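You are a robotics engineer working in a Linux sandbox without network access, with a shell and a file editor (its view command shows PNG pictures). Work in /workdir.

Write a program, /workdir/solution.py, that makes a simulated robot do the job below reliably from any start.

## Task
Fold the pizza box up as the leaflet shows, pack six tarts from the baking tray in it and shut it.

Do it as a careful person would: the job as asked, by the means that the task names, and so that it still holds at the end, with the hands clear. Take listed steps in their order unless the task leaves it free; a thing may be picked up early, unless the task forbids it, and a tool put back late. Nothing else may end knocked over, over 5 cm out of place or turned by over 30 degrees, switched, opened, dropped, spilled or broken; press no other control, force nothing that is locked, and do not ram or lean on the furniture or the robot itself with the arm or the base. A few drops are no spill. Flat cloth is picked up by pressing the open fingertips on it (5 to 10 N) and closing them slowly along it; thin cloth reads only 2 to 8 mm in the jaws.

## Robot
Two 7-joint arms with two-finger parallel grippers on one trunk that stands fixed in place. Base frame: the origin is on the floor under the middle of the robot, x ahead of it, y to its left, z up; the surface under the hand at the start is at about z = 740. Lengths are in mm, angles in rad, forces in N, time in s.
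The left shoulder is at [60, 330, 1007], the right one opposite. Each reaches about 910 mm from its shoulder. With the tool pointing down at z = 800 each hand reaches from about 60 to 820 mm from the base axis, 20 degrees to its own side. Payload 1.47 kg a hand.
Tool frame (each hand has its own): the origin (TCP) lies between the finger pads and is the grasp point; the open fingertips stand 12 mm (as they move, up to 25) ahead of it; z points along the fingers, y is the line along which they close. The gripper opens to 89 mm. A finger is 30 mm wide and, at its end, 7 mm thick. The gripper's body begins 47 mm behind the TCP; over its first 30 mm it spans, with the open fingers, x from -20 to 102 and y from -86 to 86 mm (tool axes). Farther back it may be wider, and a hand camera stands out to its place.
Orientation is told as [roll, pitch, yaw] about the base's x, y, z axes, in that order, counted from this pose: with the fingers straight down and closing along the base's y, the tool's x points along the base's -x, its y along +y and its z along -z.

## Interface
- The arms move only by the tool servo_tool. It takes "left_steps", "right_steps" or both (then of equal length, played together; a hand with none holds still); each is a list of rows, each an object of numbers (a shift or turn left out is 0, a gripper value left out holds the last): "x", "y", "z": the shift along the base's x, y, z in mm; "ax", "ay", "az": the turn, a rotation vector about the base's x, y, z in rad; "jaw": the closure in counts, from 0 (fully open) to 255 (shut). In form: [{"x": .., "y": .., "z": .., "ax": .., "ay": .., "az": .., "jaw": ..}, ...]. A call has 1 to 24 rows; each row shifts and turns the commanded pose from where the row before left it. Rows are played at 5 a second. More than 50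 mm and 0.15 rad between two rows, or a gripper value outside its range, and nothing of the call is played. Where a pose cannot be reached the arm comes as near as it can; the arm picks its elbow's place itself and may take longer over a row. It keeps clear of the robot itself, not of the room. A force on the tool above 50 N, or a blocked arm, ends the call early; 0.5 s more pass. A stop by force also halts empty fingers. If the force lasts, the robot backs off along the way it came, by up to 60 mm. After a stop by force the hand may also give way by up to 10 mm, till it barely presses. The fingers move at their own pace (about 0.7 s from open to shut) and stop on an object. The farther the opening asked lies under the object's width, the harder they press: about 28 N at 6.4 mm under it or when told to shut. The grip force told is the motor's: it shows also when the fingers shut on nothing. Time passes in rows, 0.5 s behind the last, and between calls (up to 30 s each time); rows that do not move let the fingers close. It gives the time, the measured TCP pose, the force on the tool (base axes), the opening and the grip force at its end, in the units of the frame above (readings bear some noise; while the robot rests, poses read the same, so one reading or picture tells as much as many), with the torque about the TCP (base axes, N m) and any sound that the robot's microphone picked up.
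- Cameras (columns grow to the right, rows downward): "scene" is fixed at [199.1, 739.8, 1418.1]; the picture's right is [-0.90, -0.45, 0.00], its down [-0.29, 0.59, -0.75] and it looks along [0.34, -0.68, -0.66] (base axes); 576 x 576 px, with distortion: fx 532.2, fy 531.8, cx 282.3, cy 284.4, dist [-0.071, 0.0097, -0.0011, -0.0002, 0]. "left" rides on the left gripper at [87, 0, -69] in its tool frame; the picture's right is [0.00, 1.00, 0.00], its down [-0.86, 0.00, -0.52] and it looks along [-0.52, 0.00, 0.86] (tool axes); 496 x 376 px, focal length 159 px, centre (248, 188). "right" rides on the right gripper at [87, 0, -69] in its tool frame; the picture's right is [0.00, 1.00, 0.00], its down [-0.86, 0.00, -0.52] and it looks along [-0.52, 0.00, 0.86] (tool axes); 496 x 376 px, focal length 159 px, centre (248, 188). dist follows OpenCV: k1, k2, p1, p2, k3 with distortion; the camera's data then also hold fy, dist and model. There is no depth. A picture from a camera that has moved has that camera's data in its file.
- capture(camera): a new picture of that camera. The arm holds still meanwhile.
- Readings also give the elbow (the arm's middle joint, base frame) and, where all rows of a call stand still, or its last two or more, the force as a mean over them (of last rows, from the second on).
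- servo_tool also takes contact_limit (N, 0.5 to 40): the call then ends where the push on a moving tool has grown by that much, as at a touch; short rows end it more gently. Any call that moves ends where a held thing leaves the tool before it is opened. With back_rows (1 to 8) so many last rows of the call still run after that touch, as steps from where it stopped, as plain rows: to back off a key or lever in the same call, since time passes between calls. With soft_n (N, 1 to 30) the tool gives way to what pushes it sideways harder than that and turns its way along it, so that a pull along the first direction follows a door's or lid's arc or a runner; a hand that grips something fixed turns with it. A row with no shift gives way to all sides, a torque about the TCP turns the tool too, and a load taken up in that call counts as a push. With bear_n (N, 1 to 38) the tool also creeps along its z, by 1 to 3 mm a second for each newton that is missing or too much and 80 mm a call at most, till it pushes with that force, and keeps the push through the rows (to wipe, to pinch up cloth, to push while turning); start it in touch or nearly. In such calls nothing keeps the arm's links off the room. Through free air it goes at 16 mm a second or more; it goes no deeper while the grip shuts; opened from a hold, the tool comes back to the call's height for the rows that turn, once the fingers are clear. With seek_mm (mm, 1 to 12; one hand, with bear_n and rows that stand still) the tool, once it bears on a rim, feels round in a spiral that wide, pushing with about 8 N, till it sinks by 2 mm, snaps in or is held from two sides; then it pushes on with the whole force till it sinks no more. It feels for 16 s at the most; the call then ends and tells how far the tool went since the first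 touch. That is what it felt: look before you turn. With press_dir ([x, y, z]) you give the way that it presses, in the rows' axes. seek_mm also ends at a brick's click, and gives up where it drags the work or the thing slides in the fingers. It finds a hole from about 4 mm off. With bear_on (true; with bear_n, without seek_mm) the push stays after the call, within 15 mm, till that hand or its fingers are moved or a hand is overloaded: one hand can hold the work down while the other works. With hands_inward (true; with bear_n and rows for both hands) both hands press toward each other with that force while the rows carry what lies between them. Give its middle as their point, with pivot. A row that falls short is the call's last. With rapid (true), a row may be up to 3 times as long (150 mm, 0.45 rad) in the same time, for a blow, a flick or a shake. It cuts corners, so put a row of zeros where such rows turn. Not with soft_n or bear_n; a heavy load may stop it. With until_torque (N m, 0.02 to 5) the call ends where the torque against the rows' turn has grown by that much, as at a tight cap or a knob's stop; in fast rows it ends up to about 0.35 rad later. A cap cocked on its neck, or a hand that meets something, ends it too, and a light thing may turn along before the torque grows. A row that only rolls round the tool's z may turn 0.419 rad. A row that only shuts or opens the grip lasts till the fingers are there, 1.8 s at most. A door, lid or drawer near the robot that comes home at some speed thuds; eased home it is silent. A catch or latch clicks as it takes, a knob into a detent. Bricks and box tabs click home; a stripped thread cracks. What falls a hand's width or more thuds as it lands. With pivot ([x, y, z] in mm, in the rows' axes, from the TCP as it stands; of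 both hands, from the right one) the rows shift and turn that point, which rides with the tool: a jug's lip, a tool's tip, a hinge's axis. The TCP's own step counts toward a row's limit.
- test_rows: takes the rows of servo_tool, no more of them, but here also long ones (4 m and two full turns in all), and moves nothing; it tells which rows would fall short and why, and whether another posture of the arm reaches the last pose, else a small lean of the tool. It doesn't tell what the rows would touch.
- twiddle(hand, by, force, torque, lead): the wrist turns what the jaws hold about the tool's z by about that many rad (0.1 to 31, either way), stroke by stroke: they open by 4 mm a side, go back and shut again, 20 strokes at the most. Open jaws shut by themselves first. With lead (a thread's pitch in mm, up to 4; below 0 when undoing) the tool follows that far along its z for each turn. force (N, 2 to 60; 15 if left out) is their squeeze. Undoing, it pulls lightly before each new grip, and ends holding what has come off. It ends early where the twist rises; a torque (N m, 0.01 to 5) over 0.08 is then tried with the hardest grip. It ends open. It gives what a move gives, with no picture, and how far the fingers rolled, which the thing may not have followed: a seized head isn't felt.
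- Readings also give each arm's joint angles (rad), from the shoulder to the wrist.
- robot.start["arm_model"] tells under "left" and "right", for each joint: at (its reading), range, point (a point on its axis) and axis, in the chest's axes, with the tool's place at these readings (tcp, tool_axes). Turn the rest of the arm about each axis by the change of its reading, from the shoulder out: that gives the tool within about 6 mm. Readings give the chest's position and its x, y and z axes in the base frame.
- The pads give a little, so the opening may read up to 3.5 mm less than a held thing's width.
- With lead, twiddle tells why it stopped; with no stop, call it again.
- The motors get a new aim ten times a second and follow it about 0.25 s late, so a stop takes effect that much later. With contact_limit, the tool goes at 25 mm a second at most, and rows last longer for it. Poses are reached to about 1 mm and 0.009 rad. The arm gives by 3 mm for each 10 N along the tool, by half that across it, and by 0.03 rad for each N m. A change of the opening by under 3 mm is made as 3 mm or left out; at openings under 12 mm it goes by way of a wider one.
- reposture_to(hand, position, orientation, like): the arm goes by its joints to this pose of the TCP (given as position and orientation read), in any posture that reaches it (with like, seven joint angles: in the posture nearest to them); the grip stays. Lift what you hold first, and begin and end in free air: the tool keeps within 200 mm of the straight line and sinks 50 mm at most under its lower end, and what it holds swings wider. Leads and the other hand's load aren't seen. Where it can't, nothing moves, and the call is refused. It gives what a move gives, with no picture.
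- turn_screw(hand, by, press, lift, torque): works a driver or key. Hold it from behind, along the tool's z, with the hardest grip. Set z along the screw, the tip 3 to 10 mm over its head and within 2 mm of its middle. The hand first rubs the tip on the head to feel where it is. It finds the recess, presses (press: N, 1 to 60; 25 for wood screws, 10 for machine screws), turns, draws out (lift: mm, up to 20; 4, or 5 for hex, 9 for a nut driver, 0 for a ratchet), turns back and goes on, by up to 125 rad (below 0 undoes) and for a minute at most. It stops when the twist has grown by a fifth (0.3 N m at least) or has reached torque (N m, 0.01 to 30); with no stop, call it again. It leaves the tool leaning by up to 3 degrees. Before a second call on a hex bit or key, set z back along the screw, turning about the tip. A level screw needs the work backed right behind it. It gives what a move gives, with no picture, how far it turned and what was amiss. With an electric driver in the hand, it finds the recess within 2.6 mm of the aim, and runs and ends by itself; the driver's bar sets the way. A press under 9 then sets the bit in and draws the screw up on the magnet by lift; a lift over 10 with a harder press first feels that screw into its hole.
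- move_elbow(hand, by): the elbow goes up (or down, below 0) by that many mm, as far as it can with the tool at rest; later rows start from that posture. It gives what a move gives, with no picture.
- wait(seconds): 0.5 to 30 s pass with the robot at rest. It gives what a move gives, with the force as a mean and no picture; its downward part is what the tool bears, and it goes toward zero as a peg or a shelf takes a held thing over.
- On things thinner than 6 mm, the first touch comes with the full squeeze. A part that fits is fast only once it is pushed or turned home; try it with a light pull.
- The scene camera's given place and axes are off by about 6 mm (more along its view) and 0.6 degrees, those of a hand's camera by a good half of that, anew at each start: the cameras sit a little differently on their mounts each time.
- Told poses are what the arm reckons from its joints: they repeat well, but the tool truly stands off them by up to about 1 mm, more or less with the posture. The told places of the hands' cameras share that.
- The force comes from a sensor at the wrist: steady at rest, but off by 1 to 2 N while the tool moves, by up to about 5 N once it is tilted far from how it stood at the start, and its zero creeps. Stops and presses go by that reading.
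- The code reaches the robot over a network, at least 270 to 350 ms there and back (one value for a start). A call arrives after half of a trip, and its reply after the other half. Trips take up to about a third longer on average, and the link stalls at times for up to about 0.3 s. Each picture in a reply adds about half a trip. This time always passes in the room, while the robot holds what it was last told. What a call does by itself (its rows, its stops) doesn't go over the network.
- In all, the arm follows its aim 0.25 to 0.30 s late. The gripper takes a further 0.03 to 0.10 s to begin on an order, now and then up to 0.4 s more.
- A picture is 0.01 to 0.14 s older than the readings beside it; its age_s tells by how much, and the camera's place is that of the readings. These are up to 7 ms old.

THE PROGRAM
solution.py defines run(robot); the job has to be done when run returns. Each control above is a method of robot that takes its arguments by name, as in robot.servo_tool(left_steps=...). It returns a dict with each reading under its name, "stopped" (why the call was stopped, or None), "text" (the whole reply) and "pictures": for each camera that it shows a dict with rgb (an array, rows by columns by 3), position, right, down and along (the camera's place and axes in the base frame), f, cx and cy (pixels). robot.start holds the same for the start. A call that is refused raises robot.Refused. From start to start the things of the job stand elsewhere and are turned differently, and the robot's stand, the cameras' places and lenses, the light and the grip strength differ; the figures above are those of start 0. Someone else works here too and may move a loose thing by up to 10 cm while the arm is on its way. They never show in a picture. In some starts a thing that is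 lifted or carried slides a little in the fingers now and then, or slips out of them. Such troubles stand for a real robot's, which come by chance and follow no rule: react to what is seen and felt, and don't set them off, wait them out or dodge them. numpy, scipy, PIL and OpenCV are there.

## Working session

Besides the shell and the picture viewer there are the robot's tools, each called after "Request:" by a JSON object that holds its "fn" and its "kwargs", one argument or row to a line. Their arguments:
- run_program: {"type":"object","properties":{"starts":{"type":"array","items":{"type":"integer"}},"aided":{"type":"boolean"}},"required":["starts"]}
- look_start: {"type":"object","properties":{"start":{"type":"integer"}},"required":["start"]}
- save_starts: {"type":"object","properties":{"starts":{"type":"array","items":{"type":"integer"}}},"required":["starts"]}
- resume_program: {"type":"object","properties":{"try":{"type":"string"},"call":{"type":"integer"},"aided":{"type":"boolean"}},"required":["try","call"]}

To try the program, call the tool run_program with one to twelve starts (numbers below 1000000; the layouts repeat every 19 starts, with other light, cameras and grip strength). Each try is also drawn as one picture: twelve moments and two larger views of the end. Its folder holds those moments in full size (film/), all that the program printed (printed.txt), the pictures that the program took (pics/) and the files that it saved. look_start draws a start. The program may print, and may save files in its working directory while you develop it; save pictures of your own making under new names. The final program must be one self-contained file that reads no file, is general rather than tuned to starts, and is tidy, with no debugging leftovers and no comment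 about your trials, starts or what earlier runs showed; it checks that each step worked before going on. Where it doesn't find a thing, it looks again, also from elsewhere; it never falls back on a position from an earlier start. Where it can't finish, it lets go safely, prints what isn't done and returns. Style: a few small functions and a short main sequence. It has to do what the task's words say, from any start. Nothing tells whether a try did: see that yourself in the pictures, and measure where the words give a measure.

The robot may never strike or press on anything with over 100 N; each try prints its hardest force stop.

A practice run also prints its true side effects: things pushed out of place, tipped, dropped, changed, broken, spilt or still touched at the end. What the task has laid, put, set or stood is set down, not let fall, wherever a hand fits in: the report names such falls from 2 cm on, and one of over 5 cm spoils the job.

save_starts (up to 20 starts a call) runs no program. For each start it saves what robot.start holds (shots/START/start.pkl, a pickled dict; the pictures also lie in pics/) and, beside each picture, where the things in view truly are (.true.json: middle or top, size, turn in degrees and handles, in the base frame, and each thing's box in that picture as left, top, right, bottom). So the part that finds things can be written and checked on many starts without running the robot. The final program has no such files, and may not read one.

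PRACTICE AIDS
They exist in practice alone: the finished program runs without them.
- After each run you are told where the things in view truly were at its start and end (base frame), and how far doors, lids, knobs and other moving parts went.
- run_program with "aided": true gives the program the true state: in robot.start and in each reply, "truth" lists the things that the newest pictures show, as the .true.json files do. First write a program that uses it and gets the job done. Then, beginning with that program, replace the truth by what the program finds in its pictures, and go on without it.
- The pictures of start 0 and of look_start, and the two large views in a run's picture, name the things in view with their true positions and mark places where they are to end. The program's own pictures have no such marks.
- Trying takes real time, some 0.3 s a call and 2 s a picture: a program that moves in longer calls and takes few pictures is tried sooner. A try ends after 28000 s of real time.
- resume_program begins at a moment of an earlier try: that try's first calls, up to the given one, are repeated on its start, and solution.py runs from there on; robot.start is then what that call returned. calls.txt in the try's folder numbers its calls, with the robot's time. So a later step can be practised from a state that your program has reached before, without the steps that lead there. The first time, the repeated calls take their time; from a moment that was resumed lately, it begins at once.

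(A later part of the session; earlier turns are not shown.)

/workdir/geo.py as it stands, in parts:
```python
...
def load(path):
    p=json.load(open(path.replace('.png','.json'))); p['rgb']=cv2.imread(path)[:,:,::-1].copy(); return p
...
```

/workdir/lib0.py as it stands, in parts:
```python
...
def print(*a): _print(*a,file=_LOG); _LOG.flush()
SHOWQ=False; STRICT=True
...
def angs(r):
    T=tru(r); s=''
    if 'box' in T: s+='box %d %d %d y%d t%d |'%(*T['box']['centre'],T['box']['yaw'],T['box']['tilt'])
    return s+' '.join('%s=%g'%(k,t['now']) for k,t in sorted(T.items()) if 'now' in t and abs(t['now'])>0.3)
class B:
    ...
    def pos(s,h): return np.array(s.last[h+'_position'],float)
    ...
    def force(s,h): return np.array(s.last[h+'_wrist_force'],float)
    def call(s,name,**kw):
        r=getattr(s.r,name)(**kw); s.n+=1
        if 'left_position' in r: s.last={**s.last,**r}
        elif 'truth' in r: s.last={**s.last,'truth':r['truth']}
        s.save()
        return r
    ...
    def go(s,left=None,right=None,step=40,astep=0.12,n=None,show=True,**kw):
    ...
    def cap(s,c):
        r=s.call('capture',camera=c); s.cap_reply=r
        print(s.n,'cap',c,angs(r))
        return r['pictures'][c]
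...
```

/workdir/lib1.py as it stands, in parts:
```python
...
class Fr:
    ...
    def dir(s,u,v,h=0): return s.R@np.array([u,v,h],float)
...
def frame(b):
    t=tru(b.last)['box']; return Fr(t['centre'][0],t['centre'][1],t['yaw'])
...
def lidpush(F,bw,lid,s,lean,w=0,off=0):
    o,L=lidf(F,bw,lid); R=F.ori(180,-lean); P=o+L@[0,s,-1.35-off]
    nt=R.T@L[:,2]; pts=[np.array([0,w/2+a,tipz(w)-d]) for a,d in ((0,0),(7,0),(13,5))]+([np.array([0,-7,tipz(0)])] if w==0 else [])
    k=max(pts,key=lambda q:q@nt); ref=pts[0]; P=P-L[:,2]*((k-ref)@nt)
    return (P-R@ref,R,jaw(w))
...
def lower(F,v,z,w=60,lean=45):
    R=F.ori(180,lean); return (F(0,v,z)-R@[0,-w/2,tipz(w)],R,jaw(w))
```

```bash
cd /workdir; cat runs/049*/log.txt | sed -E "s/ ?(LF|RF|WT|IW|LB|RB|LS|RS)=[-0-9.]*//g" | cut -c1-200; echo; cat runs/050*/log.txt | sed -E "s/ ?(LF|RF|WT|IW|LB|RB|LS|RS)=[-0-9.]*//g" | cut -c1-200
```

```text
178 r [470.6 -25.5 778.8] e [ 0.6 -0.5  0.1] F [ 0.2 -0.3 -0.5] w 40.3 q 1.4 0.6 -0.9 2.0 0.7 0.8 0.2   box 470 73 741 y0 t0 |FL=60 FW=89.4 LID=4
179 r [470.6 -39.4 847.1] e [ 0.6 -0.3  0. ] F [-0.5 -0.2  0.5] w 0.0 q 1.1 0.3 -0.8 2.3 1.4 0.9 -0.7   box 470 73 741 y0 t0 |FL=60 FW=89.4 LID=4
181 r [468.3 -38.3 807.6] e [0.9 1.5 3.7] F [-1.6 -1.2  9.2] w 0.0 q 1.1 0.4 -0.7 2.3 1.5 1.0 -0.8   box 471 73 741 y0 t0 |FL=60 FW=89.4 LID=4
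182 r [468.2 -38.4 807.3] e [2.4 2.1 5.7] F [ 0.7  0.5 10.9] w 0.0 q 1.1 0.4 -0.7 2.3 1.5 1.0 -0.8   box 471 73 741 y0 t0 |FL=60 FW=89.4 LID=4
183 l [469.4 381.6 868.8] e [-0.6  0.1 -0.3] F [ 0.1 -0.2  0.6] w 0.0 q -0.5 0.3 -0.1 2.1 0.8 1.4 -1.0   box 471 73 741 y0 t0 |FL=60 FW=89.3 LID=4 LW=85.4 RW=86
184 cap left box 471 73 741 y0 t0 |FL=60 FW=89.3 LID=4 LW=85.4 RW=86
185 l [470.  351.9 902.9] e [ 0.   0.5 -0.2] F [-0.1  0.   0.1] w 0.0 q -0.4 0.2 -0.1 2.1 0.8 1.4 -0.9   box 471 73 741 y0 t0 |FL=59.9 FW=89.3 LID=4.8 LW=85.4 RW=86
   aim 42 6 [ 1.2  0.4 11.2]
186 l [469.7 301.9 937.5] e [-0.3  0.6 -0.2] F [0.2 0.4 0. ] w 0.0 q -0.3 0.0 0.0 2.2 0.8 1.3 -0.7   box 470 73 742 y0 t0 |FL=59.9 FW=89.3 LID=7.2 LW=85.4 RW=86
   aim 55 9 [ 1.5  0.6 10.5]
187 l [469.6 234.4 954.5] e [-0.4  0.3 -0.4] F [0.  0.1 0.1] w 0.0 q -0.2 -0.1 0.1 2.3 0.8 1.2 -0.5   box 470 73 742 y0 t0 |FL=59.8 FW=89.3 LID=10 LW=85.4 RW=85.9
   aim 70 13 [ 1.3  0.7 10.7]
188 l [469.9 166.8 949.5] e [-0.1  1.1 -0.1] F [0.  0.1 0.5] w 0.0 q -0.1 -0.1 0.3 2.3 0.7 1.0 -0.3   box 470 73 742 y0 t1 |FL=59.8 FW=89.4 LID=12.7 LW=85.4 RW=85.9
   aim 85 18 [ 0.9  0.3 11.2]
189 l [469.9 129.9 925.5] e [-0.1  0.7  0. ] F [0.  0.7 1.3] w 0.0 q -0.1 -0.1 0.3 2.3 0.6 0.9 -0.1   box 470 73 742 y0 t0 |FL=59.8 FW=89.3 LID=26.3 LW=85.4 RW=85.9
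   aim 90 28 [ 0.7  0.6 11.1]
190 l [470.  117.9 909. ] e [0.  0.5 0.1] F [-0.1  0.6  1.2] w 0.0 q -0.0 -0.0 0.4 2.3 0.5 0.8 -0.0   box 470 73 742 y0 t0 |FL=59.8 FW=89.3 LID=34.3 LW=85.4 RW=85.9
   aim 90 36 [ 1.   0.7 11.1]
191 l [469.7 113.3 893.8] e [-0.3  0.4 -0.2] F [0.5 0.8 1.1] w 0.0 q -0.0 0.0 0.4 2.3 0.5 0.8 0.0   box 470 73 741 y0 t0 |FL=59.8 FW=89.3 LID=40.4 LW=85.4 RW=85.9
   aim 90 42 [ 1.   0.5 11.3]
192 l [469.4 111.2 878.9] e [-0.6 -0.2 -0.1] F [0.4 0.4 1.8] w 0.0 q -0.0 0.0 0.4 2.3 0.5 0.7 0.0   box 470 73 741 y0 t0 |FL=59.8 FW=89.3 LID=46.6 LW=85.4 RW=85.9
   aim 90 48 [ 0.9  0.5 11. ]
193 l [470.  112.8 864.9] e [0.  0.6 0.2] F [ 0.3 -0.2  2.4] w 0.0 q -0.0 0.1 0.4 2.3 0.5 0.7 0.0   box 470 73 741 y0 t0 |FL=59.8 FW=89.3 LID=52.3 LW=86.7 RW=86.7
   aim 90 54 [ 0.7  0.4 11.3]
194 l [469.2 114.3 852.5] e [-0.8  1.   0.2] F [ 0.5 -0.3  2.1] w 0.0 q -0.0 0.1 0.4 2.3 0.5 0.6 -0.0   box 470 73 741 y0 t0 |FL=59.8 FW=89.3 LID=58.3 LW=86.9 RW=86.8
   aim 90 60 [ 0.6  0.5 11.2]
195 cap right box 470 73 741 y0 t0 |BW=90.5 FL=59.8 FW=89.3 LID=58.3 LW=86.9 RW=86.8
196 cap left box 470 73 741 y0 t0 |BW=90.5 FL=59.8 FW=89.3 LID=58.3 LW=86.9 RW=86.8
197 l [470.2 152.  826.8] e [ 0.2  0.7 -0. ] F [ 0.6 -0.1  1.8] w 85.7 q -0.1 0.1 0.4 2.4 0.5 0.6 -0.1   box 470 72 741 y0 t0 |BW=90.5 FL=59.8 FW=89.3 LID=58.6 LW=86.9 RW=86.8
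198 l [469.8 154.3 817.8] e [-0.2  1.2  0.2] F [ 0.2 -0.3  1.9] w 85.7 q -0.1 0.1 0.4 2.4 0.5 0.6 -0.2   box 470 72 741 y0 t0 |BW=90.5 FL=59.8 FW=89.3 LID=63.3 LW=87 RW=86.9
199 l [469.8 151.1 810.3] e [-0.2  0.8 -0.9] F [0.1 0.6 1.4] w 85.1 q -0.1 0.2 0.4 2.4 0.5 0.5 -0.2   box 470 72 741 y0 t0 |BW=90.5 FL=59.8 FW=89.4 LID=69.4 LW=87.1 RW=87.1
200 l [470.1 149.2 808.3] e [0.1 0.6 2. ] F [-1.1  0.9  4.7] w 86.0 q -0.1 0.2 0.4 2.4 0.6 0.5 -0.2   box 470 72 741 y0 t0 |BW=90.5 FL=59.6 FW=89.3 LID=70.8 LW=87.1 RW=87.1
201 cap right box 470 72 741 y0 t0 |BW=90.5 FL=59.6 FW=89.3 LID=70.8 LW=87.1 RW=87.1
202 cap left box 470 72 741 y0 t0 |BW=90.5 FL=59.6 FW=89.3 LID=70.8 LW=87.1 RW=87.1
203 cap scene box 470 72 741 y0 t0 |BW=90.5 FL=59.6 FW=89.3 LID=70.8 LW=87.1 RW=87.1

199 r [467.7 -83.6 821.6] e [-0.2  0.4 -0.6] F [ 0.  -0.2  0.4] w 0.0   box 470 72 741 y0 t0 |BW=90.5 FL=59.8 FW=89.3 LID=63.5
200 l [469.8 148.3 805.2] e [-0.2  1.1  0.2] F [1.2 0.1 1.8] w 85.7   box 470 71 741 y0 t0 |BW=90.5 FL=59.7 FW=89.3 LID=73.6
200 r [469.2 -98.6 820.5] e [-0.8  0.2 -0.9] F [-0.2 -0.4  0.5] w 60.5   box 470 71 741 y0 t0 |BW=90.5 FL=59.7 FW=89.3 LID=73.6
201 cap right box 470 71 741 y0 t0 |BW=90.5 FL=59.7 FW=89.3 LID=73.6 LW=87.2
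202 r [469.6 -70.8 815.7] e [-0.4  1.  -0.7] F [-0.2 -0.6  0.5] w 60.5   box 470 71 741 y0 t0 |BW=90.5 FL=59.7 FW=89.3 LID=73.8 LW=87.2
     [ 0.7 -0.5  1.6]
203 r [469.6 -64.2 811.5] e [-0.4  0.6 -0.9] F [-0.1 -1.3  0.7] w 60.5   box 470 74 741 y0 t0 |BW=90.4 FL=64.6 FW=89.3 LID=74.8 LW=87.2
     [0.2 0.2 0.8]
204 r [469.9 -58.  808.8] e [-0.1 -0.2 -0.6] F [-0.5 -1.6  0.6] w 59.9   box 470 80 741 y0 t0 |BW=90.3 FL=65.5 FW=89.3 LID=76.1 LW=87.2
     [0.4 0.2 0.9]
205 r [470.  -52.5 806.1] e [ 0.  -0.7 -0.3] F [ 0.  -2.7  1.2] w 60.5   box 470 81 741 y0 t0 |BW=89.8 FL=75.5 FW=89.3 LID=77 LW=87.2
     [0.5 1.9 0.1]
206 r [469.5 -49.  805.5] e [-0.5 -0.2  0.1] F [ 0.3 -2.6  1.4] w 60.8   box 470 81 741 y0 t0 |BW=89.8 FL=77 FW=89.3 LID=77.7 LW=87.2
     [ 0.2  2.1 -0.1]
207 cap right box 470 81 741 y0 t0 |BW=89.8 FL=77 FW=89.3 LID=77.7 LW=87.2 RW=87.2
208 l [470.6 147.7 802. ] e [0.6 1.5 0.7] F [0.4 2.5 2.1] w 86.0   box 470 81 741 y0 t0 |BW=90.5 FL=76.9 FW=89.3 LID=79.1 LW=87.3 RW=87.3
208 r [469.5 -50.4 798.4] e [-0.5 -0.6 -0. ] F [-0.3 -2.2  1.3] w 60.8   box 470 81 741 y0 t0 |BW=90.5 FL=76.9 FW=89.3 LID=79.1 LW=87.3 RW=87.3
209 l [470.6 147.8 799.3] e [0.6 2.3 1.8] F [-1.8  4.3  6.4] w 86.0   box 470 81 741 y0 t0 |BW=90.3 FL=76.2 FW=89.3 LID=79.5 LW=87.3 RW=87.3
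209 r [471.  -50.7 793.4] e [1.  0.1 2. ] F [-0.6 -3.6  5.2] w 61.2   box 470 81 741 y0 t0 |BW=90.3 FL=76.2 FW=89.3 LID=79.5 LW=87.3 RW=87.3
210 l [470.8 147.3 798.7] e [0.8 2.2 3.8] F [-2.3  5.1  9.6] w 86.8   box 470 81 741 y0 t0 |BW=90.3 FL=76.2 FW=89.3 LID=79.5 LW=87.3 RW=87.3
210 r [471.  -52.  791.8] e [ 1.  -0.2  2.4] F [-0.3 -3.5  4.9] w 61.2   box 470 81 741 y0 t0 |BW=90.3 FL=76.2 FW=89.3 LID=79.5 LW=87.3 RW=87.3
211 cap right box 470 81 741 y0 t0 |BW=90.3 FL=76.2 FW=89.3 LID=79.5 LW=87.3 RW=87.3
212 (slip stop row 5 )
213 r [469.8 -93.4 808.1] e [-0.2  0.4 -0.3] F [ 0.1 -0.3  0.3] w 59.9   box 470 77 741 y0 t0 |BW=90.5 FL=60.1 FW=89.3 LID=83.1 LW=87.4 RW=87.3
214 cap right box 470 77 741 y0 t0 |BW=90.4 FL=60.1 FW=89.3 LID=83.1 RW=87.3
215 l [470.1 145.2 795.4] e [ 0.1 -0.4  1.3] F [-0.7  0.4  3. ] w 84.8   box 470 78 741 y0 t0 |BW=90.5 FL=52.4 FW=89.4 LID=84.8 RW=87.4
None
216 l [470.  144.4 792.7] e [ 0.  -1.   2.4] F [-1.6  0.1  6. ] w 85.1   box 470 78 741 y0 t0 |BW=90.6 FL=42.5 FW=89.4 LID=86 RW=87.4
None
217 l [470.3 144.2 791.6] e [ 0.3 -1.2  3.8] F [-2.6 -0.3  8.7] w 86.0   box 470 78 741 y0 t0 |BW=90.5 FL=37.6 FW=89.4 LID=86.5 RW=87.4
None
218 l [470.6 143.6 790.3] e [ 0.6 -1.8  5.1] F [-3.  -0.9 11.7] w 86.8   box 470 78 741 y0 t0 |BW=90.5 FL=33.4 FW=89.4 LID=86.9 RW=87.4
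None
219 cap right box 470 78 741 y0 t0 |BW=90.5 FL=33.1 FW=89.4 LID=86.9 RW=87.4
221 l [469.9 148.5 869.2] e [-0.1  0.1  0.2] F [ 0.4 -0.3  0.1] w 84.4   box 470 73 741 y0 t0 |BW=76.6 FW=89.4 LID=60.2 LW=85.8 RW=86.3
222 cap right box 470 73 741 y0 t0 |BW=76.5 FW=89.4 LID=60.1 LW=85.8 RW=86.3
223 cap left box 470 73 741 y0 t0 |BW=76.5 FW=89.4 LID=60.2 LW=85.8 RW=86.3
box 470 73 741 y0 t0 |BW=76.5 FW=89.3 LID=60.2 LW=85.6 RW=86.3
225 cap scene box 470 73 741 y0 t0 |BW=76.5 FW=89.3 LID=60.2 LW=85.6 RW=86.3
226 cap right box 470 73 741 y0 t0 |BW=76.5 FW=89.3 LID=60.2 LW=85.6 RW=86.3
```

View /workdir/start0/pics/000_scene.png

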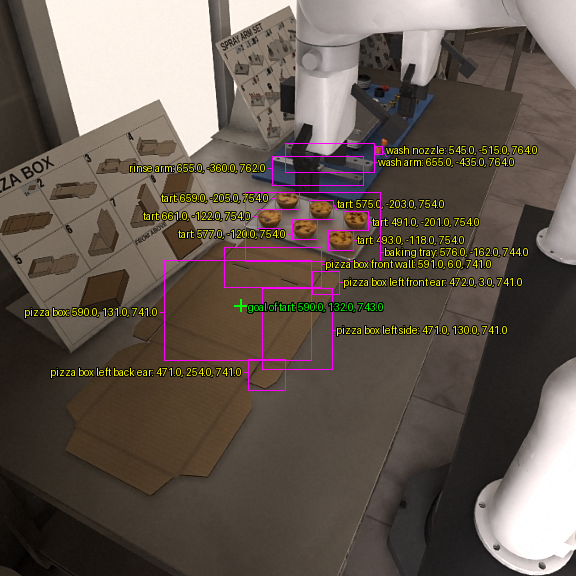

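```bash
cd /workdir; sed -i 's/return (F(0,v,z)-R@\[0,-w\/2,tipz(w)\],R,jaw(w))/return (F(0,v,z)-R@[0,w\/2,tipz(w)],R,jaw(w))/' lib1.py; tail -2 lib1.py
cat > exp/e30.py <<'E'
def run(robot):
    global SHOWQ; SHOWQ=False
    b=B(robot,(49,198)); F=frame(b); h='right'
    p=b.pos(h); b.go(right=[(p+F.dir(0,-3,3),None),(p+F.dir(0,-45,15),None)],n=3)
    b.go(right=[lower(F,-135,88)],left=[lidpush(F,90,75,79,20,85)],n=5); b.cap('right')
    for v,z in ((-108,83),(-101,79),(-94,76),(-88,73),(-85,72)):
        b.go(right=[lower(F,v,z)],n=2); print('    ',b.force('left'))
    b.cap('right')
    for lid,v,z in ((78,-86,65),(81,-87,59),(83,-88,57)):
        b.go(right=[lower(F,v,z)],left=[lidpush(F,90,lid,78,20,85)],n=3)
    b.cap('right')
    b.go(right=[lower(F,-100,58),lower(F,-130,75)],n=3); b.cap('right')
    for lid in (86,89,91,93):
        r=b.go(left=[lidpush(F,90,lid,77,16,85)],n=3); print(r.get('heard'))
    b.cap('right')
    b.call('wait',seconds=6)
    b.go(left=[lidpush(F,90,90,70,16,85,off=10),lidpush(F,90,90,70,16,85,off=80)],n=3); b.cap('right'); b.cap('left')
    r=b.call('wait',seconds=30); print(angs(r)); b.cap('scene'); b.cap('right')
E
cat lib0.py lib1.py exp/e30.py > solution.py
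```

```text
def lower(F,v,z,w=60,lean=45):
    R=F.ori(180,lean); return (F(0,v,z)-R@[0,w/2,tipz(w)],R,jaw(w))
```

Request:
{"fn": "resume_program", "kwargs": {
  "try": "049_start0",
  "call": 198,
  "aided": true
}}

```text
start 0: the program ran to its end; ended at 504 s after 28 calls; force stops 0; side effects: none; picture: runs/051_start0/film.png
truly, at the start (base frame, mm): pizza box middle [590.0, 131.0, 741.0], turned 0.0 degrees; tart middle [659.0, -205.0, 754.0], turned 14.0 degrees; pizza box inside top [590.0, 132.0, 743.0], turned 0.0 degrees; tart middle [661.0, -122.0, 754.0], turned -43.0 degrees; tart middle [493.0, -118.0, 754.0], turned 89.0 degrees; tart middle [577.0, -120.0, 754.0], turned -157.0 degrees; tart middle [491.0, -201.0, 754.0], turned 146.0 degrees; tart middle [575.0, -203.0, 754.0], turned -100.0 degrees; pizza box left side middle [471.0, 130.0, 741.0], turned to 0.0 degrees (shut 90.0, open 0.0); baking tray middle [576.0, -162.0, 744.0], turned 89.0 degrees; pizza box left front ear middle [472.0, 3.0, 741.0], turned to -0.0 degrees (shut 90.0, open 0.0); pizza box left back ear middle [471.0, 254.0, 741.0], turned to 0.0 degrees (shut 90.0, open 0.0); rinse arm middle [655.0, -360.0, 762.0], turned 0.0 degrees; wash nozzle middle [545.0, -515.0, 764.0], turned -90.0 degrees; wash arm middle [655.0, -435.0, 764.0], turned 0.0 degrees; pizza box front wall middle [591.0, 6.0, 741.0], turned to -0.0 degrees (shut 90.0, open 0.0)
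truly, at the end (base frame, mm): pizza box middle [470.0, 76.0, 741.0], turned 0.0 degrees; tart middle [659.0, -205.0, 754.0], turned 14.0 degrees; tart middle [661.0, -122.0, 754.0], turned -43.0 degrees; tart middle [493.0, -118.0, 754.0], turned 89.0 degrees; tart middle [577.0, -120.0, 754.0], turned -157.0 degrees; tart middle [491.0, -201.0, 754.0], turned 146.0 degrees; tart middle [575.0, -203.0, 754.0], turned -100.0 degrees; pizza box lid flap middle [469.0, -13.0, 804.0], turned to 86.6 degrees (shut 90.0, open 0.0); pizza box wall top middle [469.0, -22.0, 787.0], turned to 89.7 degrees (shut 90.0, open 0.0); pizza box lid middle [470.0, 86.0, 804.0], turned to 83.2 degrees (shut 90.0, open 0.0); pizza box front wall middle [469.0, -25.0, 764.0], turned to 89.3 degrees (shut 90.0, open 0.0); pizza box back wall middle [470.0, 179.0, 764.0], turned to 86.1 degrees (shut 90.0, open 0.0); pizza box right lid wing middle [563.0, 79.0, 787.0], turned to 87.3 degrees (shut 90.0, open 0.0); pizza box left lid wing middle [377.0, 80.0, 787.0], turned to 87.3 degrees (shut 90.0, open 0.0); pizza box right side middle [567.0, 76.0, 764.0], turned to 89.2 degrees (shut 90.0, open 0.0); pizza box left side middle [373.0, 77.0, 764.0], turned to 89.2 degrees (shut 90.0, open 0.0)
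truly, parts that move: pizza box left side turns from 90 (shut) to 0 (open) degrees: 0 at the start, 0 to 89.2 on the way, 89.2 at the end; pizza box left front ear turns from 90 (shut) to 0 (open) degrees: -0 at the start, -0 to -0 on the way, -0 at the end; pizza box left back ear turns from 90 (shut) to 0 (open) degrees: 0 at the start, 0 to 90 on the way, 90 at the end; pizza box front wall turns from 90 (shut) to 0 (open) degrees: -0 at the start, -0 to 89.3 on the way, 89.3 at the end; pizza box wall top turns from 90 (shut) to 0 (open) degrees: 89.6 at the start, 89.6 to 89.7 on the way, 89.7 at the end; pizza box inner wall turns from 90 (shut) to 0 (open) degrees: 89.5 at the start, 89.4 to 89.5 on the way, 89.4 at the end; pizza box back wall turns from 90 (shut) to 0 (open) degrees: 90.5 at the start, 86.1 to 90.5 on the way, 86.1 at the end; pizza box lid flap turns from 90 (shut) to 0 (open) degrees: 59.8 at the start, 59.7 to 93.7 on the way, 86.6 at the end
```

```bash
cd /workdir; ./lg 'LF|RF|WT|IW|LB|RB|LS|RS|FW'; ./mont - 3 1.0
```

```text
/workdir/runs/051_start0
199 r [467.7 -83.6 821.6] e [-0.2  0.4 -0.6] F [ 0.  -0.2  0.4] w 0.0   box 470 72 741 y0 t0 |BW=90.5 FL=59.8 LID=63.5 LW=87 RW=86.9
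200 l [470.3 143.6 806.4] e [0.3 1.2 0.1] F [0.5 0.4 1.2] w 85.1   box 471 67 741 y0 t0 |BW=90.5 FL=59.7 LID=72.8 LW=87.2 RW=87.2
200 r [470.  -56.1 863.6] e [ 0.   0.3 -0.2] F [-0.1 -0.5  0.7] w 60.5   box 471 67 741 y0 t0 |BW=90.5 FL=59.7 LID=72.8 LW=87.2 RW=87.2
201 cap right box 471 67 741 y0 t0 |BW=90.5 FL=59.7 LID=72.8 LW=87.2 RW=87.2
202 r [470. -29. 858.] e [ 0.   0.4 -0.8] F [ 0.2 -1.6  0.5] w 60.5   box 471 67 741 y0 t0 |BW=90.5 FL=65.4 LID=72.9 LW=87.2 RW=87.2
     [0.4 0.3 1.3]
203 r [469.8 -22.8 854.4] e [-0.2 -0.4 -0.4] F [ 0.2 -2.1  0.7] w 60.5   box 471 68 741 y0 t0 |BW=90.2 FL=77.3 LID=73.3 LW=87.2 RW=87.2
     [0.2 1.1 1.3]
204 r [469.5 -15.2 851.5] e [-0.5  0.2 -0.3] F [-0.1 -2.5  0.5] w 60.5   box 471 72 741 y0 t0 |BW=89.6 FL=84.1 LID=74.4 LW=87.2 RW=87.2
     [0.1 1.  1.7]
205 r [469.8  -9.7 848.5] e [-0.2 -0.3 -0.3] F [-0.3 -2.9  0.5] w 60.8   box 471 76 741 y0 t0 |BW=89.3 FL=87.7 LID=75.5 LW=87.2 RW=87.2
     [0.4 1.5 1.6]
206 r [469.9  -7.5 847.8] e [-0.1 -1.1 -0. ] F [ 0.  -3.1  0.6] w 60.8   box 471 76 741 y0 t0 |BW=89.1 FL=92.1 LID=75.7 LW=87.2 RW=87.2
     [0.3 2.  1.2]
207 cap right box 471 76 741 y0 t0 |BW=89.1 FL=92.2 LID=75.7 LW=87.2 RW=87.2
208 l [470.3 144.2 803.6] e [0.3 1.9 1.5] F [-1.3  2.9  5.5] w 84.8   box 471 76 741 y0 t0 |BW=89.3 FL=93.2 LID=77.9 LW=87.2 RW=87.2
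208 r [469.8  -7.7 840.1] e [-0.2 -0.3 -0.7] F [ 0.6 -3.2 -0.4] w 60.8   box 471 76 741 y0 t0 |BW=89.3 FL=93.2 LID=77.9 LW=87.2 RW=87.2
209 l [470.3 143.2 800.9] e [0.3 1.7 2.8] F [-2.   3.5  7.9] w 85.1   box 471 76 741 y0 t0 |BW=90.2 FL=93.6 LID=78.7 LW=87.3 RW=87.3
209 r [469.8  -8.6 834.1] e [-0.2 -0.2 -0.7] F [ 0.7 -3.3 -0.6] w 60.8   box 471 76 741 y0 t0 |BW=90.2 FL=93.6 LID=78.7 LW=87.3 RW=87.3
210 l [470.8 142.8 799.8] e [0.8 1.7 4.4] F [-2.8  3.2 10.2] w 85.7   box 471 76 741 y0 t0 |BW=90.5 FL=93.7 LID=78.8 LW=87.3 RW=87.3
210 r [469.9  -9.1 833.7] e [-0.1  0.3  0.9] F [ 0.2 -2.6  1.7] w 60.5   box 471 76 741 y0 t0 |BW=90.5 FL=93.7 LID=78.8 LW=87.3 RW=87.3
211 cap right box 471 76 741 y0 t0 |BW=90.5 FL=93.7 LID=78.8 LW=87.3 RW=87.3
212 r [469.2 -50.6 850.3] e [-0.8  0.8 -0.5] F [-0.4 -0.5  0.5] w 60.5   box 471 76 741 y0 t0 |BW=90.5 FL=93.3 LID=78.8 LW=87.3 RW=87.3
213 cap right box 471 76 741 y0 t0 |BW=90.5 FL=93.2 LID=78.8 LW=87.3 RW=87.3
214 l [471.8 142.1 800.5] e [1.8 0.4 6.1] F [-2.6  2.5 13.9] w 87.7   box 472 75 741 y0 t0 |BW=86.8 FL=87.4 LID=82.6 LW=87.3 RW=87.3
None
215 l [472.  141.5 799.7] e [2.  0.1 9.3] F [-5.7  3.1 20.6] w 89.3   box 472 75 741 y0 t0 |BW=86.2 FL=86.6 LID=83.2 LW=87.3 RW=87.3
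None
216 l [472.5 141.1 799.1] e [ 2.5 -0.3 11.4] F [-6.9  3.2 24.6] w 90.0   box 472 75 741 y0 t0 |BW=86.2 FL=86.6 LID=83.3 LW=87.3 RW=87.3
None
217 l [472.8 140.9 798.8] e [ 2.8 -0.5 13.8] F [-6.9  3.  28.4] w 90.0   box 473 75 741 y0 t0 |BW=86.1 FL=86.5 LID=83.3 LW=87.3 RW=87.3
None
218 cap right box 473 75 741 y0 t0 |BW=86.1 FL=86.5 LID=83.3 LW=87.3 RW=87.3
220 (slip stop row 4 )
221 l [469.8 148.3 869. ] e [-0.2 -0.1 -0. ] F [ 0.  -0.1 -0.1] w 84.4   box 470 76 741 y0 t0 |BW=86.1 FL=86.6 LID=83.2 LW=87.3 RW=87.3
222 cap right box 470 76 741 y0 t0 |BW=86.1 FL=86.6 LID=83.2 LW=87.3 RW=87.3
223 cap left box 470 76 741 y0 t0 |BW=86.1 FL=86.6 LID=83.2 LW=87.3 RW=87.3
box 470 76 741 y0 t0 |BW=86.1 FL=86.6 LID=83.2 LW=87.3 RW=87.3
225 cap scene box 470 76 741 y0 t0 |BW=86.1 FL=86.6 LID=83.2 LW=87.3 RW=87.3
226 cap right box 470 76 741 y0 t0 |BW=86.1 FL=86.6 LID=83.2 LW=87.3 RW=87.3
```

View /workdir/tmp/a.png

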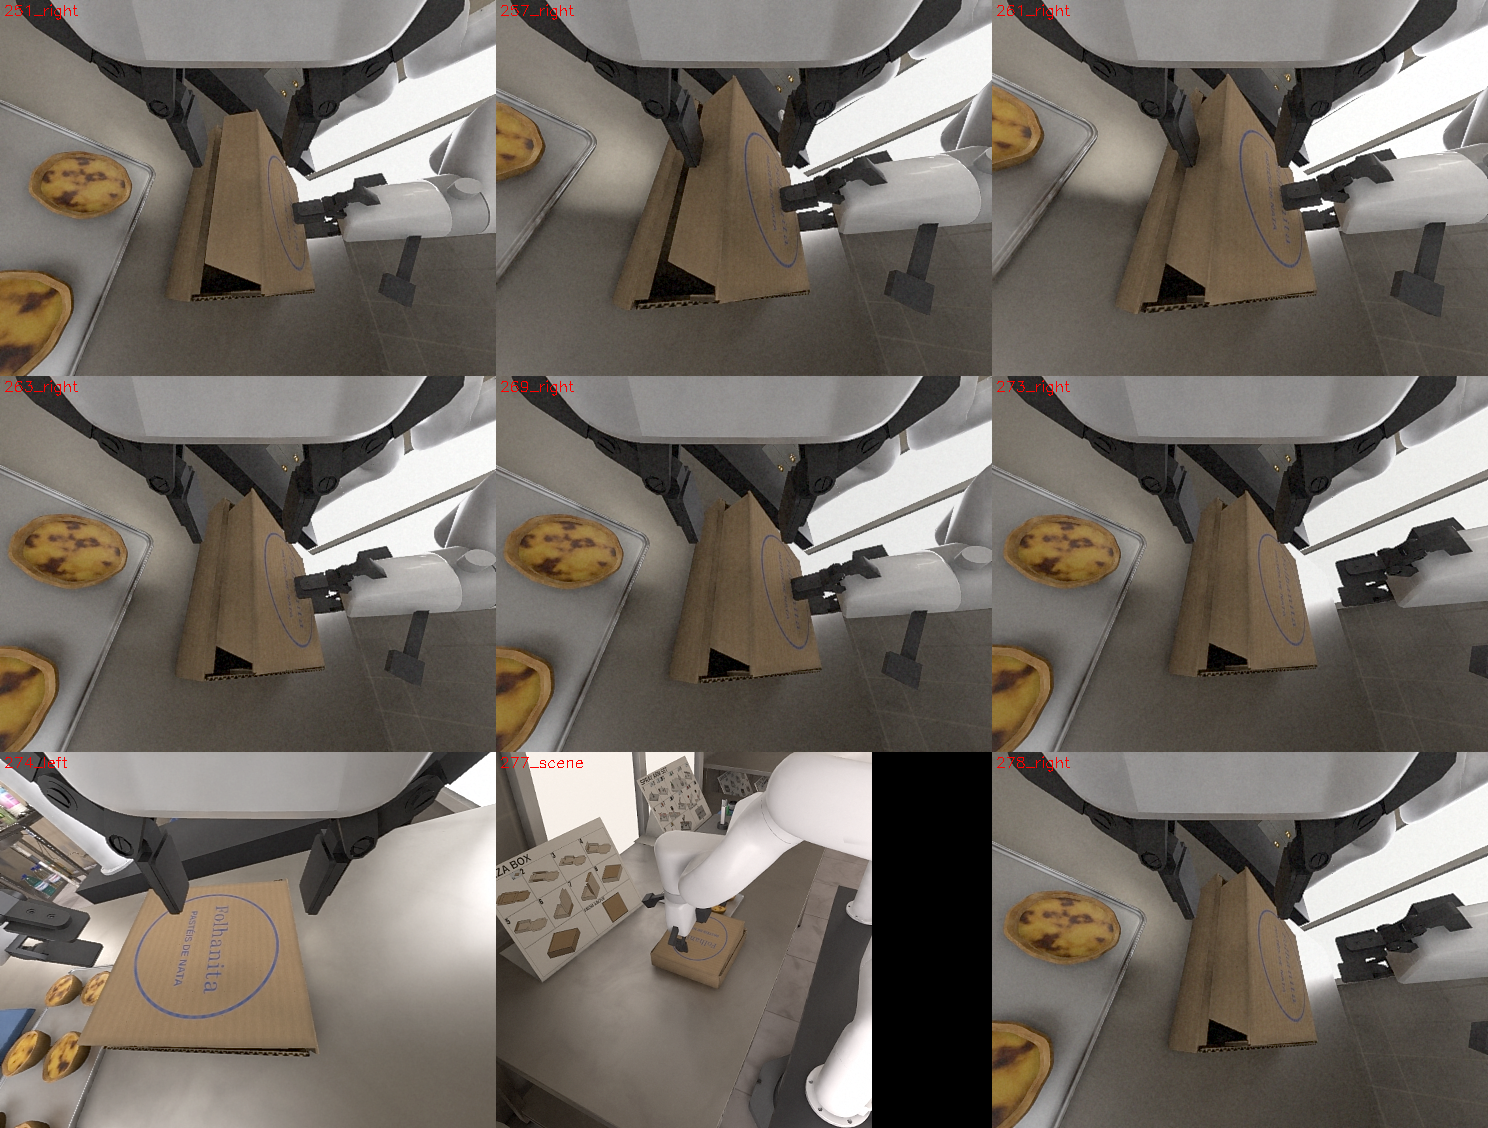

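```bash
cd /workdir; cat > exp/e31.py <<'E'
def run(robot):
    global SHOWQ; SHOWQ=False
    b=B(robot,(49,198)); F=frame(b); h='right'
    p=b.pos(h); b.go(right=[(p+F.dir(0,-3,3),None),(p+F.dir(0,-45,15),None)],n=3)
    b.go(right=[lower(F,-135,88)],left=[lidpush(F,90,75,79,20,85)],n=5)
    for v,z in ((-108,83),(-101,79),(-94,76),(-88,73),(-82,72),(-77,72)):
        b.go(right=[lower(F,v,z)],n=2); print('    ',b.force('left'))
    b.cap('right')
    for lid,v,z in ((78,-79,65),(81,-81,59),(83,-83,57)):
        b.go(right=[lower(F,v,z)],left=[lidpush(F,90,lid,78,20,85)],n=3)
    b.cap('right')
    b.go(right=[lower(F,-100,58),lower(F,-130,75)],n=3); b.cap('right')
    for lid in (86,89,91,93):
        r=b.go(left=[lidpush(F,90,lid,77,16,85)],n=3); print(r.get('heard'))
    b.cap('right')
    b.call('wait',seconds=6)
    b.go(left=[lidpush(F,90,90,70,16,85,off=10),lidpush(F,90,90,70,16,85,off=80)],n=3); b.cap('right'); b.cap('left')
    r=b.call('wait',seconds=30); print(angs(r)); b.cap('scene'); b.cap('right')
E
cat lib0.py lib1.py exp/e31.py > solution.py
```

```text
(no output)
```

Request:
{"fn": "resume_program", "kwargs": {
  "try": "049_start0",
  "call": 198,
  "aided": true
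}}

```text
start 0: the program ran to its end; ended at 503 s after 28 calls; force stops 0; side effects: none; picture: runs/052_start0/film.png
truly, at the start (base frame, mm): pizza box middle [590.0, 131.0, 741.0], turned 0.0 degrees; tart middle [659.0, -205.0, 754.0], turned 14.0 degrees; pizza box inside top [590.0, 132.0, 743.0], turned 0.0 degrees; tart middle [661.0, -122.0, 754.0], turned -43.0 degrees; tart middle [493.0, -118.0, 754.0], turned 89.0 degrees; tart middle [577.0, -120.0, 754.0], turned -157.0 degrees; tart middle [491.0, -201.0, 754.0], turned 146.0 degrees; tart middle [575.0, -203.0, 754.0], turned -100.0 degrees; pizza box left side middle [471.0, 130.0, 741.0], turned to 0.0 degrees (shut 90.0, open 0.0); baking tray middle [576.0, -162.0, 744.0], turned 89.0 degrees; pizza box left front ear middle [472.0, 3.0, 741.0], turned to -0.0 degrees (shut 90.0, open 0.0); pizza box left back ear middle [471.0, 254.0, 741.0], turned to 0.0 degrees (shut 90.0, open 0.0); rinse arm middle [655.0, -360.0, 762.0], turned 0.0 degrees; wash nozzle middle [545.0, -515.0, 764.0], turned -90.0 degrees; wash arm middle [655.0, -435.0, 764.0], turned 0.0 degrees; pizza box front wall middle [591.0, 6.0, 741.0], turned to -0.0 degrees (shut 90.0, open 0.0)
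truly, at the end (base frame, mm): tart middle [659.0, -205.0, 754.0], turned 14.0 degrees; tart middle [661.0, -122.0, 754.0], turned -43.0 degrees; tart middle [493.0, -118.0, 754.0], turned 89.0 degrees; tart middle [577.0, -120.0, 754.0], turned -157.0 degrees; tart middle [491.0, -201.0, 754.0], turned 146.0 degrees; tart middle [575.0, -203.0, 754.0], turned -100.0 degrees; pizza box wall top middle [471.0, -24.0, 787.0], turned to 89.6 degrees (shut 90.0, open 0.0); pizza box front wall middle [471.0, -28.0, 764.0], turned to 89.3 degrees (shut 90.0, open 0.0); pizza box inner wall middle [471.0, -20.0, 764.0], turned to 89.5 degrees (shut 90.0, open 0.0); pizza box lid flap middle [471.0, -16.0, 765.0], turned to 85.8 degrees (shut 90.0, open 0.0); pizza box lid middle [471.0, 81.0, 785.0], turned to 93.8 degrees (shut 90.0, open 0.0); pizza box back wall middle [471.0, 177.0, 764.0], turned to 87.2 degrees (shut 90.0, open 0.0); pizza box right front ear middle [539.0, -24.0, 764.0], turned to 89.6 degrees (shut 90.0, open 0.0); pizza box left lid wing middle [378.0, 79.0, 767.0], turned to 87.6 degrees (shut 90.0, open 0.0); pizza box right lid wing middle [563.0, 79.0, 767.0], turned to 87.6 degrees (shut 90.0, open 0.0); pizza box left side middle [374.0, 74.0, 764.0], turned to 89.3 degrees (shut 90.0, open 0.0)
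truly, parts that move: pizza box left side turns from 90 (shut) to 0 (open) degrees: 0 at the start, 0 to 89.3 on the way, 89.3 at the end; pizza box left front ear turns from 90 (shut) to 0 (open) degrees: -0 at the start, -0 to -0 on the way, -0 at the end; pizza box left back ear turns from 90 (shut) to 0 (open) degrees: 0 at the start, 0 to 90 on the way, 89.5 at the end; pizza box front wall turns from 90 (shut) to 0 (open) degrees: -0 at the start, -0 to 89.3 on the way, 89.3 at the end; pizza box wall top turns from 90 (shut) to 0 (open) degrees: 89.6 at the start, 89.6 to 89.6 on the way, 89.6 at the end; pizza box inner wall turns from 90 (shut) to 0 (open) degrees: 89.5 at the start, 89.5 to 89.5 on the way, 89.5 at the end; pizza box back wall turns from 90 (shut) to 0 (open) degrees: 90.5 at the start, 87.1 to 90.5 on the way, 87.2 at the end; pizza box lid flap turns from 90 (shut) to 0 (open) degrees: 59.8 at the start, 59.7 to 106.1 on the way, 85.8 at the end
```

```bash
cd /workdir; ./lg 'LF|RF|WT|IW|LB|RB|LS|RS|FW'; ./mont - 3 1.0
```

```text
/workdir/runs/052_start0
199 r [467.4 -83.8 821.4] e [-0.5  0.2 -0.8] F [-0.2 -0.3  0.4] w 0.0   box 470 72 741 y0 t0 |BW=90.5 FL=59.8 LID=63.5 LW=87 RW=86.9
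200 l [470.1 143.4 806.3] e [ 0.1  1.  -0. ] F [-0.3  0.4  2.1] w 85.1   box 471 66 741 y0 t0 |BW=90.5 FL=59.7 LID=72.8 LW=87.2 RW=87.2
200 r [469.4 -56.4 863.8] e [-0.6  0.  -0. ] F [ 0.  -0.4  0.2] w 60.5   box 471 66 741 y0 t0 |BW=90.5 FL=59.7 LID=72.8 LW=87.2 RW=87.2
201 r [470.2 -29.3 858.6] e [ 0.2  0.1 -0.2] F [ 0.2 -1.2  0.6] w 60.5   box 471 67 741 y0 t0 |BW=90.5 FL=62.2 LID=73.4 LW=87.2 RW=87.2
     [ 0.3 -0.2  1.9]
202 r [469.8 -22.8 853.9] e [-0.2 -0.4 -0.9] F [ 0.  -2.   0.4] w 60.5   box 471 69 741 y0 t0 |BW=90.4 FL=73.4 LID=74.1 LW=87.2 RW=87.2
     [0.  0.9 1.3]
203 r [469.7 -16.  851.1] e [-0.3 -0.6 -0.7] F [-0.3 -2.4  0.9] w 60.5   box 471 73 741 y0 t0 |BW=90 FL=79.1 LID=75 LW=87.2 RW=87.2
     [0.2 0.9 1.4]
204 r [469.9  -9.4 847.8] e [-0.1  0.  -1. ] F [-0.3 -2.9  0.6] w 60.8   box 471 76 741 y0 t0 |BW=89.4 FL=87 LID=76.2 LW=87.2 RW=87.2
     [0.3 1.9 1.3]
205 r [470.2  -4.  847.4] e [ 0.2 -0.6 -0.4] F [-0.2 -3.9  0.7] w 60.8   box 471 76 741 y0 t0 |BW=89.2 FL=98 LID=76.2 LW=87.2 RW=87.2
     [0.2 2.6 1.3]
206 r [470.5  -0.1 847.6] e [ 0.5 -1.7 -0.2] F [-0.2 -4.3  0.6] w 60.8   box 471 77 741 y0 t0 |BW=88.9 FL=106 LID=76.4 LW=87.2 RW=87.2
     [0.4 3.6 0.7]
207 cap right box 471 77 741 y0 t0 |BW=88.9 FL=106.1 LID=76.4 LW=87.2 RW=87.2
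208 l [470.4 144.  803.1] e [0.4 1.7 1. ] F [-0.1  2.9  3.6] w 85.7   box 471 77 741 y0 t0 |BW=89.3 FL=106.1 LID=78.1 LW=87.2 RW=87.2
208 r [470.3  -1.7 840.4] e [ 0.3 -1.3 -0.4] F [ 0.3 -3.4  0.1] w 60.8   box 471 77 741 y0 t0 |BW=89.3 FL=106.1 LID=78.1 LW=87.2 RW=87.2
209 l [470.7 143.4 800.3] e [0.7 1.9 2.2] F [-1.7  3.   6. ] w 86.4   box 471 77 741 y0 t0 |BW=90.1 FL=103.7 LID=79.1 LW=87.3 RW=87.3
209 r [470.2  -3.7 834.8] e [ 0.2 -1.3 -0. ] F [ 0.8 -3.4 -0.3] w 60.8   box 471 77 741 y0 t0 |BW=90.1 FL=103.7 LID=79.1 LW=87.3 RW=87.3
210 l [471.  143.  798.3] e [1.  1.9 2.9] F [-1.3  2.9  7.2] w 86.4   box 471 76 741 y0 t0 |BW=90.4 FL=100 LID=79.8 LW=87.3 RW=87.3
210 r [470.3  -5.8 831.5] e [ 0.3 -1.4 -1.3] F [ 0.6 -3.5 -1.3] w 60.8   box 471 76 741 y0 t0 |BW=90.4 FL=100 LID=79.8 LW=87.3 RW=87.3
211 cap right box 471 77 741 y0 t0 |BW=90.4 FL=100 LID=79.9 LW=87.3 RW=87.3
212 r [469.6 -51.7 850.1] e [-0.4 -0.3 -0.7] F [-0.2 -0.4  0.3] w 60.5   box 471 76 741 y0 t0 |BW=90.4 FL=94.5 LID=80.4 LW=87.3 RW=87.3
213 cap right box 471 76 741 y0 t0 |BW=90.4 FL=94.5 LID=80.4 LW=87.3 RW=87.3
214 (slip stop row 3 )
215 l [469.6 142.2 794.9] e [-0.4  0.5  0.5] F [0.2 0.3 1.1] w 84.8   box 470 75 741 y0 t0 |BW=87.4 FL=89.8 LID=88.2 LW=87.4 RW=87.4
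None
216 l [470.3 141.5 791.7] e [0.3 0.1 1.3] F [-0.8  0.7  2.9] w 85.1   box 471 74 741 y0 t0 |BW=87.1 FL=88.4 LID=90.4 LW=87.4 RW=87.4
None
217 l [470.4 141.2 788.8] e [ 0.4 -0.2  1.1] F [-0.1 -0.2  2. ] w 85.1   box 471 74 741 y0 t0 |BW=87.1 FL=87 LID=92.4 LW=87.5 RW=87.5
None
218 l [470.5 141.1 787.1] e [ 0.5 -0.3  2.1] F [-0.9  0.6  4.5] w 85.7   box 471 74 741 y0 t0 |BW=87.2 FL=86.2 LID=93.3 LW=87.5 RW=87.5
None
219 cap right box 471 74 741 y0 t0 |BW=87.3 FL=86.1 LID=93.5 LW=87.5 RW=87.5
221 l [469.8 148.9 869. ] e [-0.2  0.5 -0. ] F [ 0.3 -0.2  0. ] w 84.8   box 471 74 741 y0 t0 |BW=87.2 FL=85.8 LID=93.8 LW=87.6 RW=87.6
222 cap right box 471 74 741 y0 t0 |BW=87.2 FL=85.8 LID=93.8 LW=87.6 RW=87.6
223 cap left box 471 74 741 y0 t0 |BW=87.2 FL=85.8 LID=93.8 LW=87.6 RW=87.6
box 471 74 741 y0 t0 |BW=87.2 FL=85.8 LID=93.8 LW=87.6 RW=87.6
225 cap scene BW=87.2 FL=85.8 LID=93.8 LW=87.6 RW=87.6
226 cap right BW=87.2 FL=85.8 LID=93.8 LW=87.6 RW=87.6
```

View /workdir/tmp/a.png

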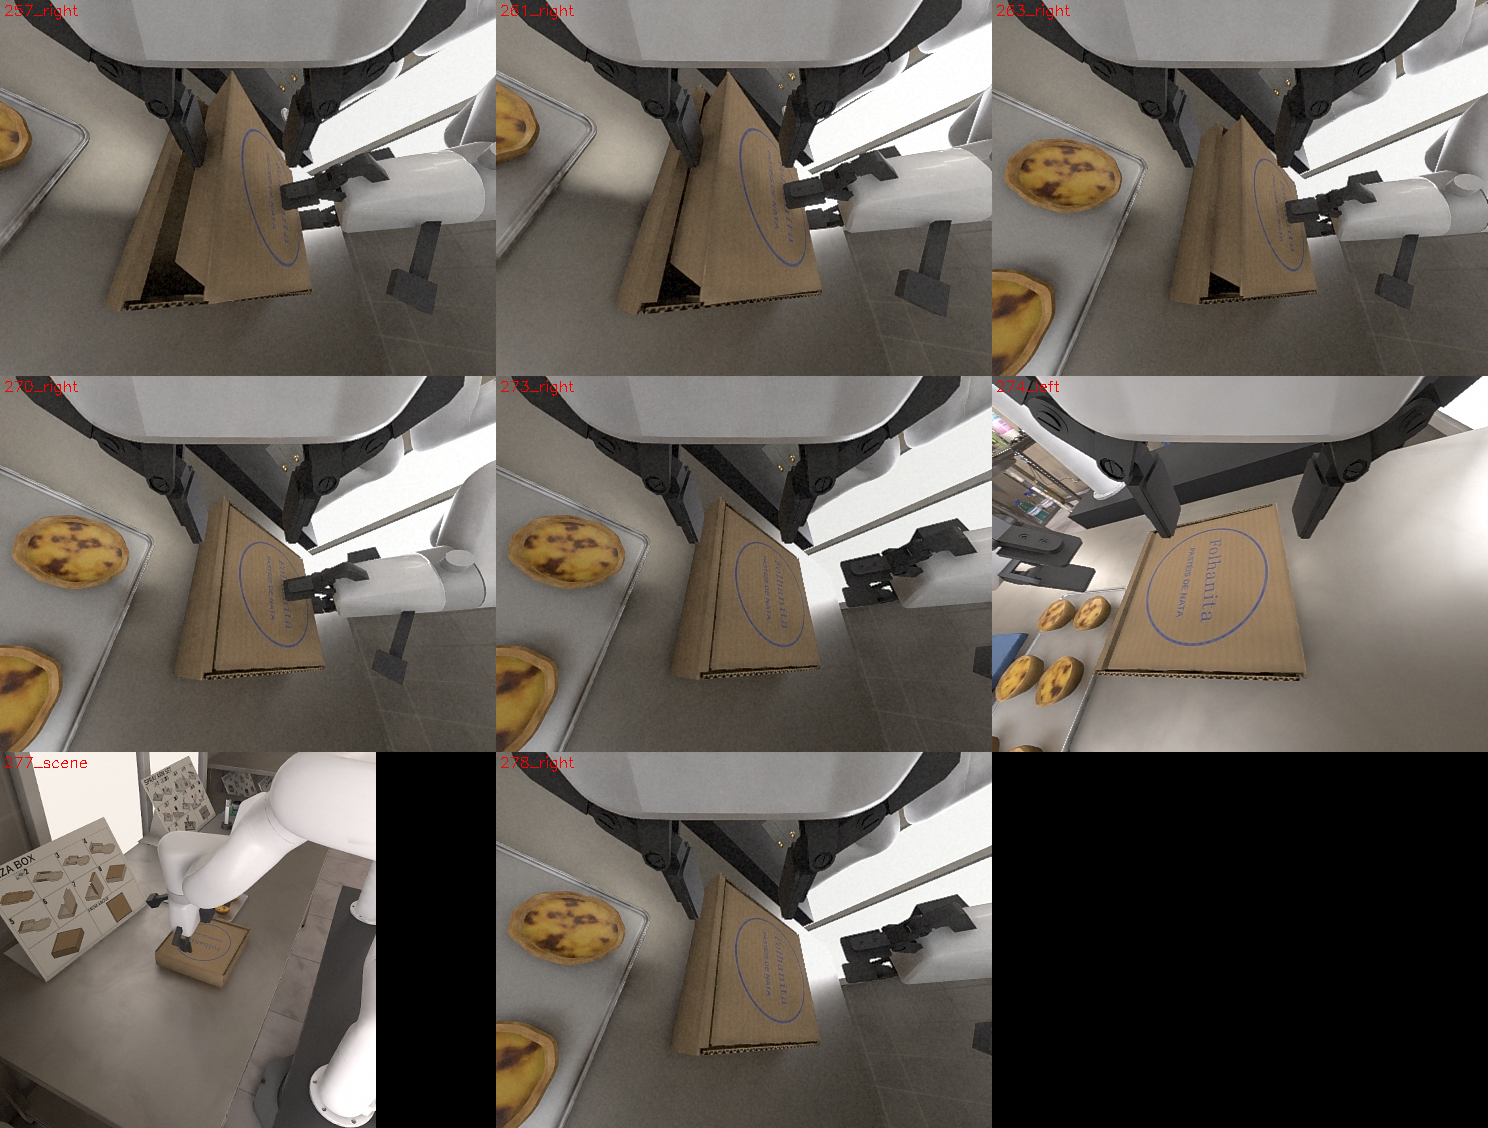

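```bash
cd /workdir; df -h . | tail -1; du -sh runs; head -12 runs/052*/calls.txt | cut -c1-160; tail -5 runs/052*/calls.txt | cut -c1-160; ls -la --time-style=full-iso runs | tail -8
python3 - <<'E'
import json,glob,pickle,numpy as np,cv2
ims=[]
for s in range(19):
    st=pickle.load(open(f'shots/{s}/start.pkl','rb'))
    T={}
    for f in glob.glob(f'shots/{s}/pics/*.true.json'):
        for t in json.load(open(f))['things']: T[(t['name'],tuple(t.get('centre',t.get('top'))))]=t
    box=[t for k,t in T.items() if k[0]=='pizza box'][0]; tray=[t for k,t in T.items() if k[0]=='baking tray'][0]
    tarts=np.array([k[1] for k in T if k[0]=='tart'])
    d=np.hypot(tarts[:,0]-60,tarts[:,1]+330)
    print(s,box['centre'],box['yaw'],'tray',tray['centre'][:2],tray['yaw'],'tarts',len(tarts),'x',tarts[:,0].min(),tarts[:,0].max(),'y',tarts[:,1].min(),tarts[:,1].max(),'dist',np.sort(d).round()[-3:],'chest',st['chest position'],'f',st['pictures']['left']['f'],st['pictures']['left'].get('dist'))
    ims.append(cv2.resize(st['pictures']['left']['rgb'][::-1,::-1,::-1],None,fx=.75,fy=.75,interpolation=cv2.INTER_AREA))
ims.append(ims[0]*0)
cv2.imwrite('tmp/a.png',np.vstack([np.hstack(ims[i:i+5]) for i in range(0,20,5)]))
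print({k:v for k,v in st['pictures']['left'].items() if k!='rgb'})
E
```

```text
/dev/vda        252G  1.7G   80G   3% /
234M	runs
1 3.7 s servo_tool
2 6.8 s servo_tool
3 9.2 s servo_tool
4 13.1 s servo_tool
5 15.5 s servo_tool
6 15.8 s capture
7 19.8 s servo_tool
8 22.4 s servo_tool
9 24.2 s servo_tool
10 25.5 s servo_tool
11 28.3 s servo_tool
12 29.6 s servo_tool
222 470.8 s capture
223 471.2 s capture
224 502.2 s wait
225 502.4 s capture
226 502.9 s capture
drwxr-xr-x  4 agent agent 4096 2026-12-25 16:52:40.730630221 +0000 045_start0
drwxr-xr-x  4 agent agent 4096 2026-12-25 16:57:16.774617824 +0000 046_start0
drwxr-xr-x  4 agent agent 4096 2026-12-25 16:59:13.326612590 +0000 047_start0
drwxr-xr-x  4 agent agent 4096 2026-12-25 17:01:31.450606387 +0000 048_start0
drwxr-xr-x  4 agent agent 4096 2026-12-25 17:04:01.442599651 +0000 049_start0
drwxr-xr-x  4 agent agent 4096 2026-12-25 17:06:06.690594026 +0000 050_start0
drwxr-xr-x  4 agent agent 4096 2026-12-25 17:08:26.558587745 +0000 051_start0
drwxr-xr-x  4 agent agent 4096 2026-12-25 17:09:54.346583802 +0000 052_start0
0 [590.0, 131.0, 741.0] 0.0 tray [576.0, -162.0] 89.0 tarts 6 x 491.0 661.0 y -205.0 -118.0 dist [558. 612. 636.] chest [-0.1, 0.1, 1007.0] f 158.6 None
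1 [528.0, 202.0, 741.0] 25.0 tray [550.0, -118.0] 91.0 tarts 6 x 465.0 635.0 y -161.0 -75.0 dist [551. 600. 627.] chest [-0.2, 0.0, 1007.0] f 158.6 NoneTraceback (most recent call last):
  File "<stdin>", line 8, in <module>
IndexError: list index out of range
```

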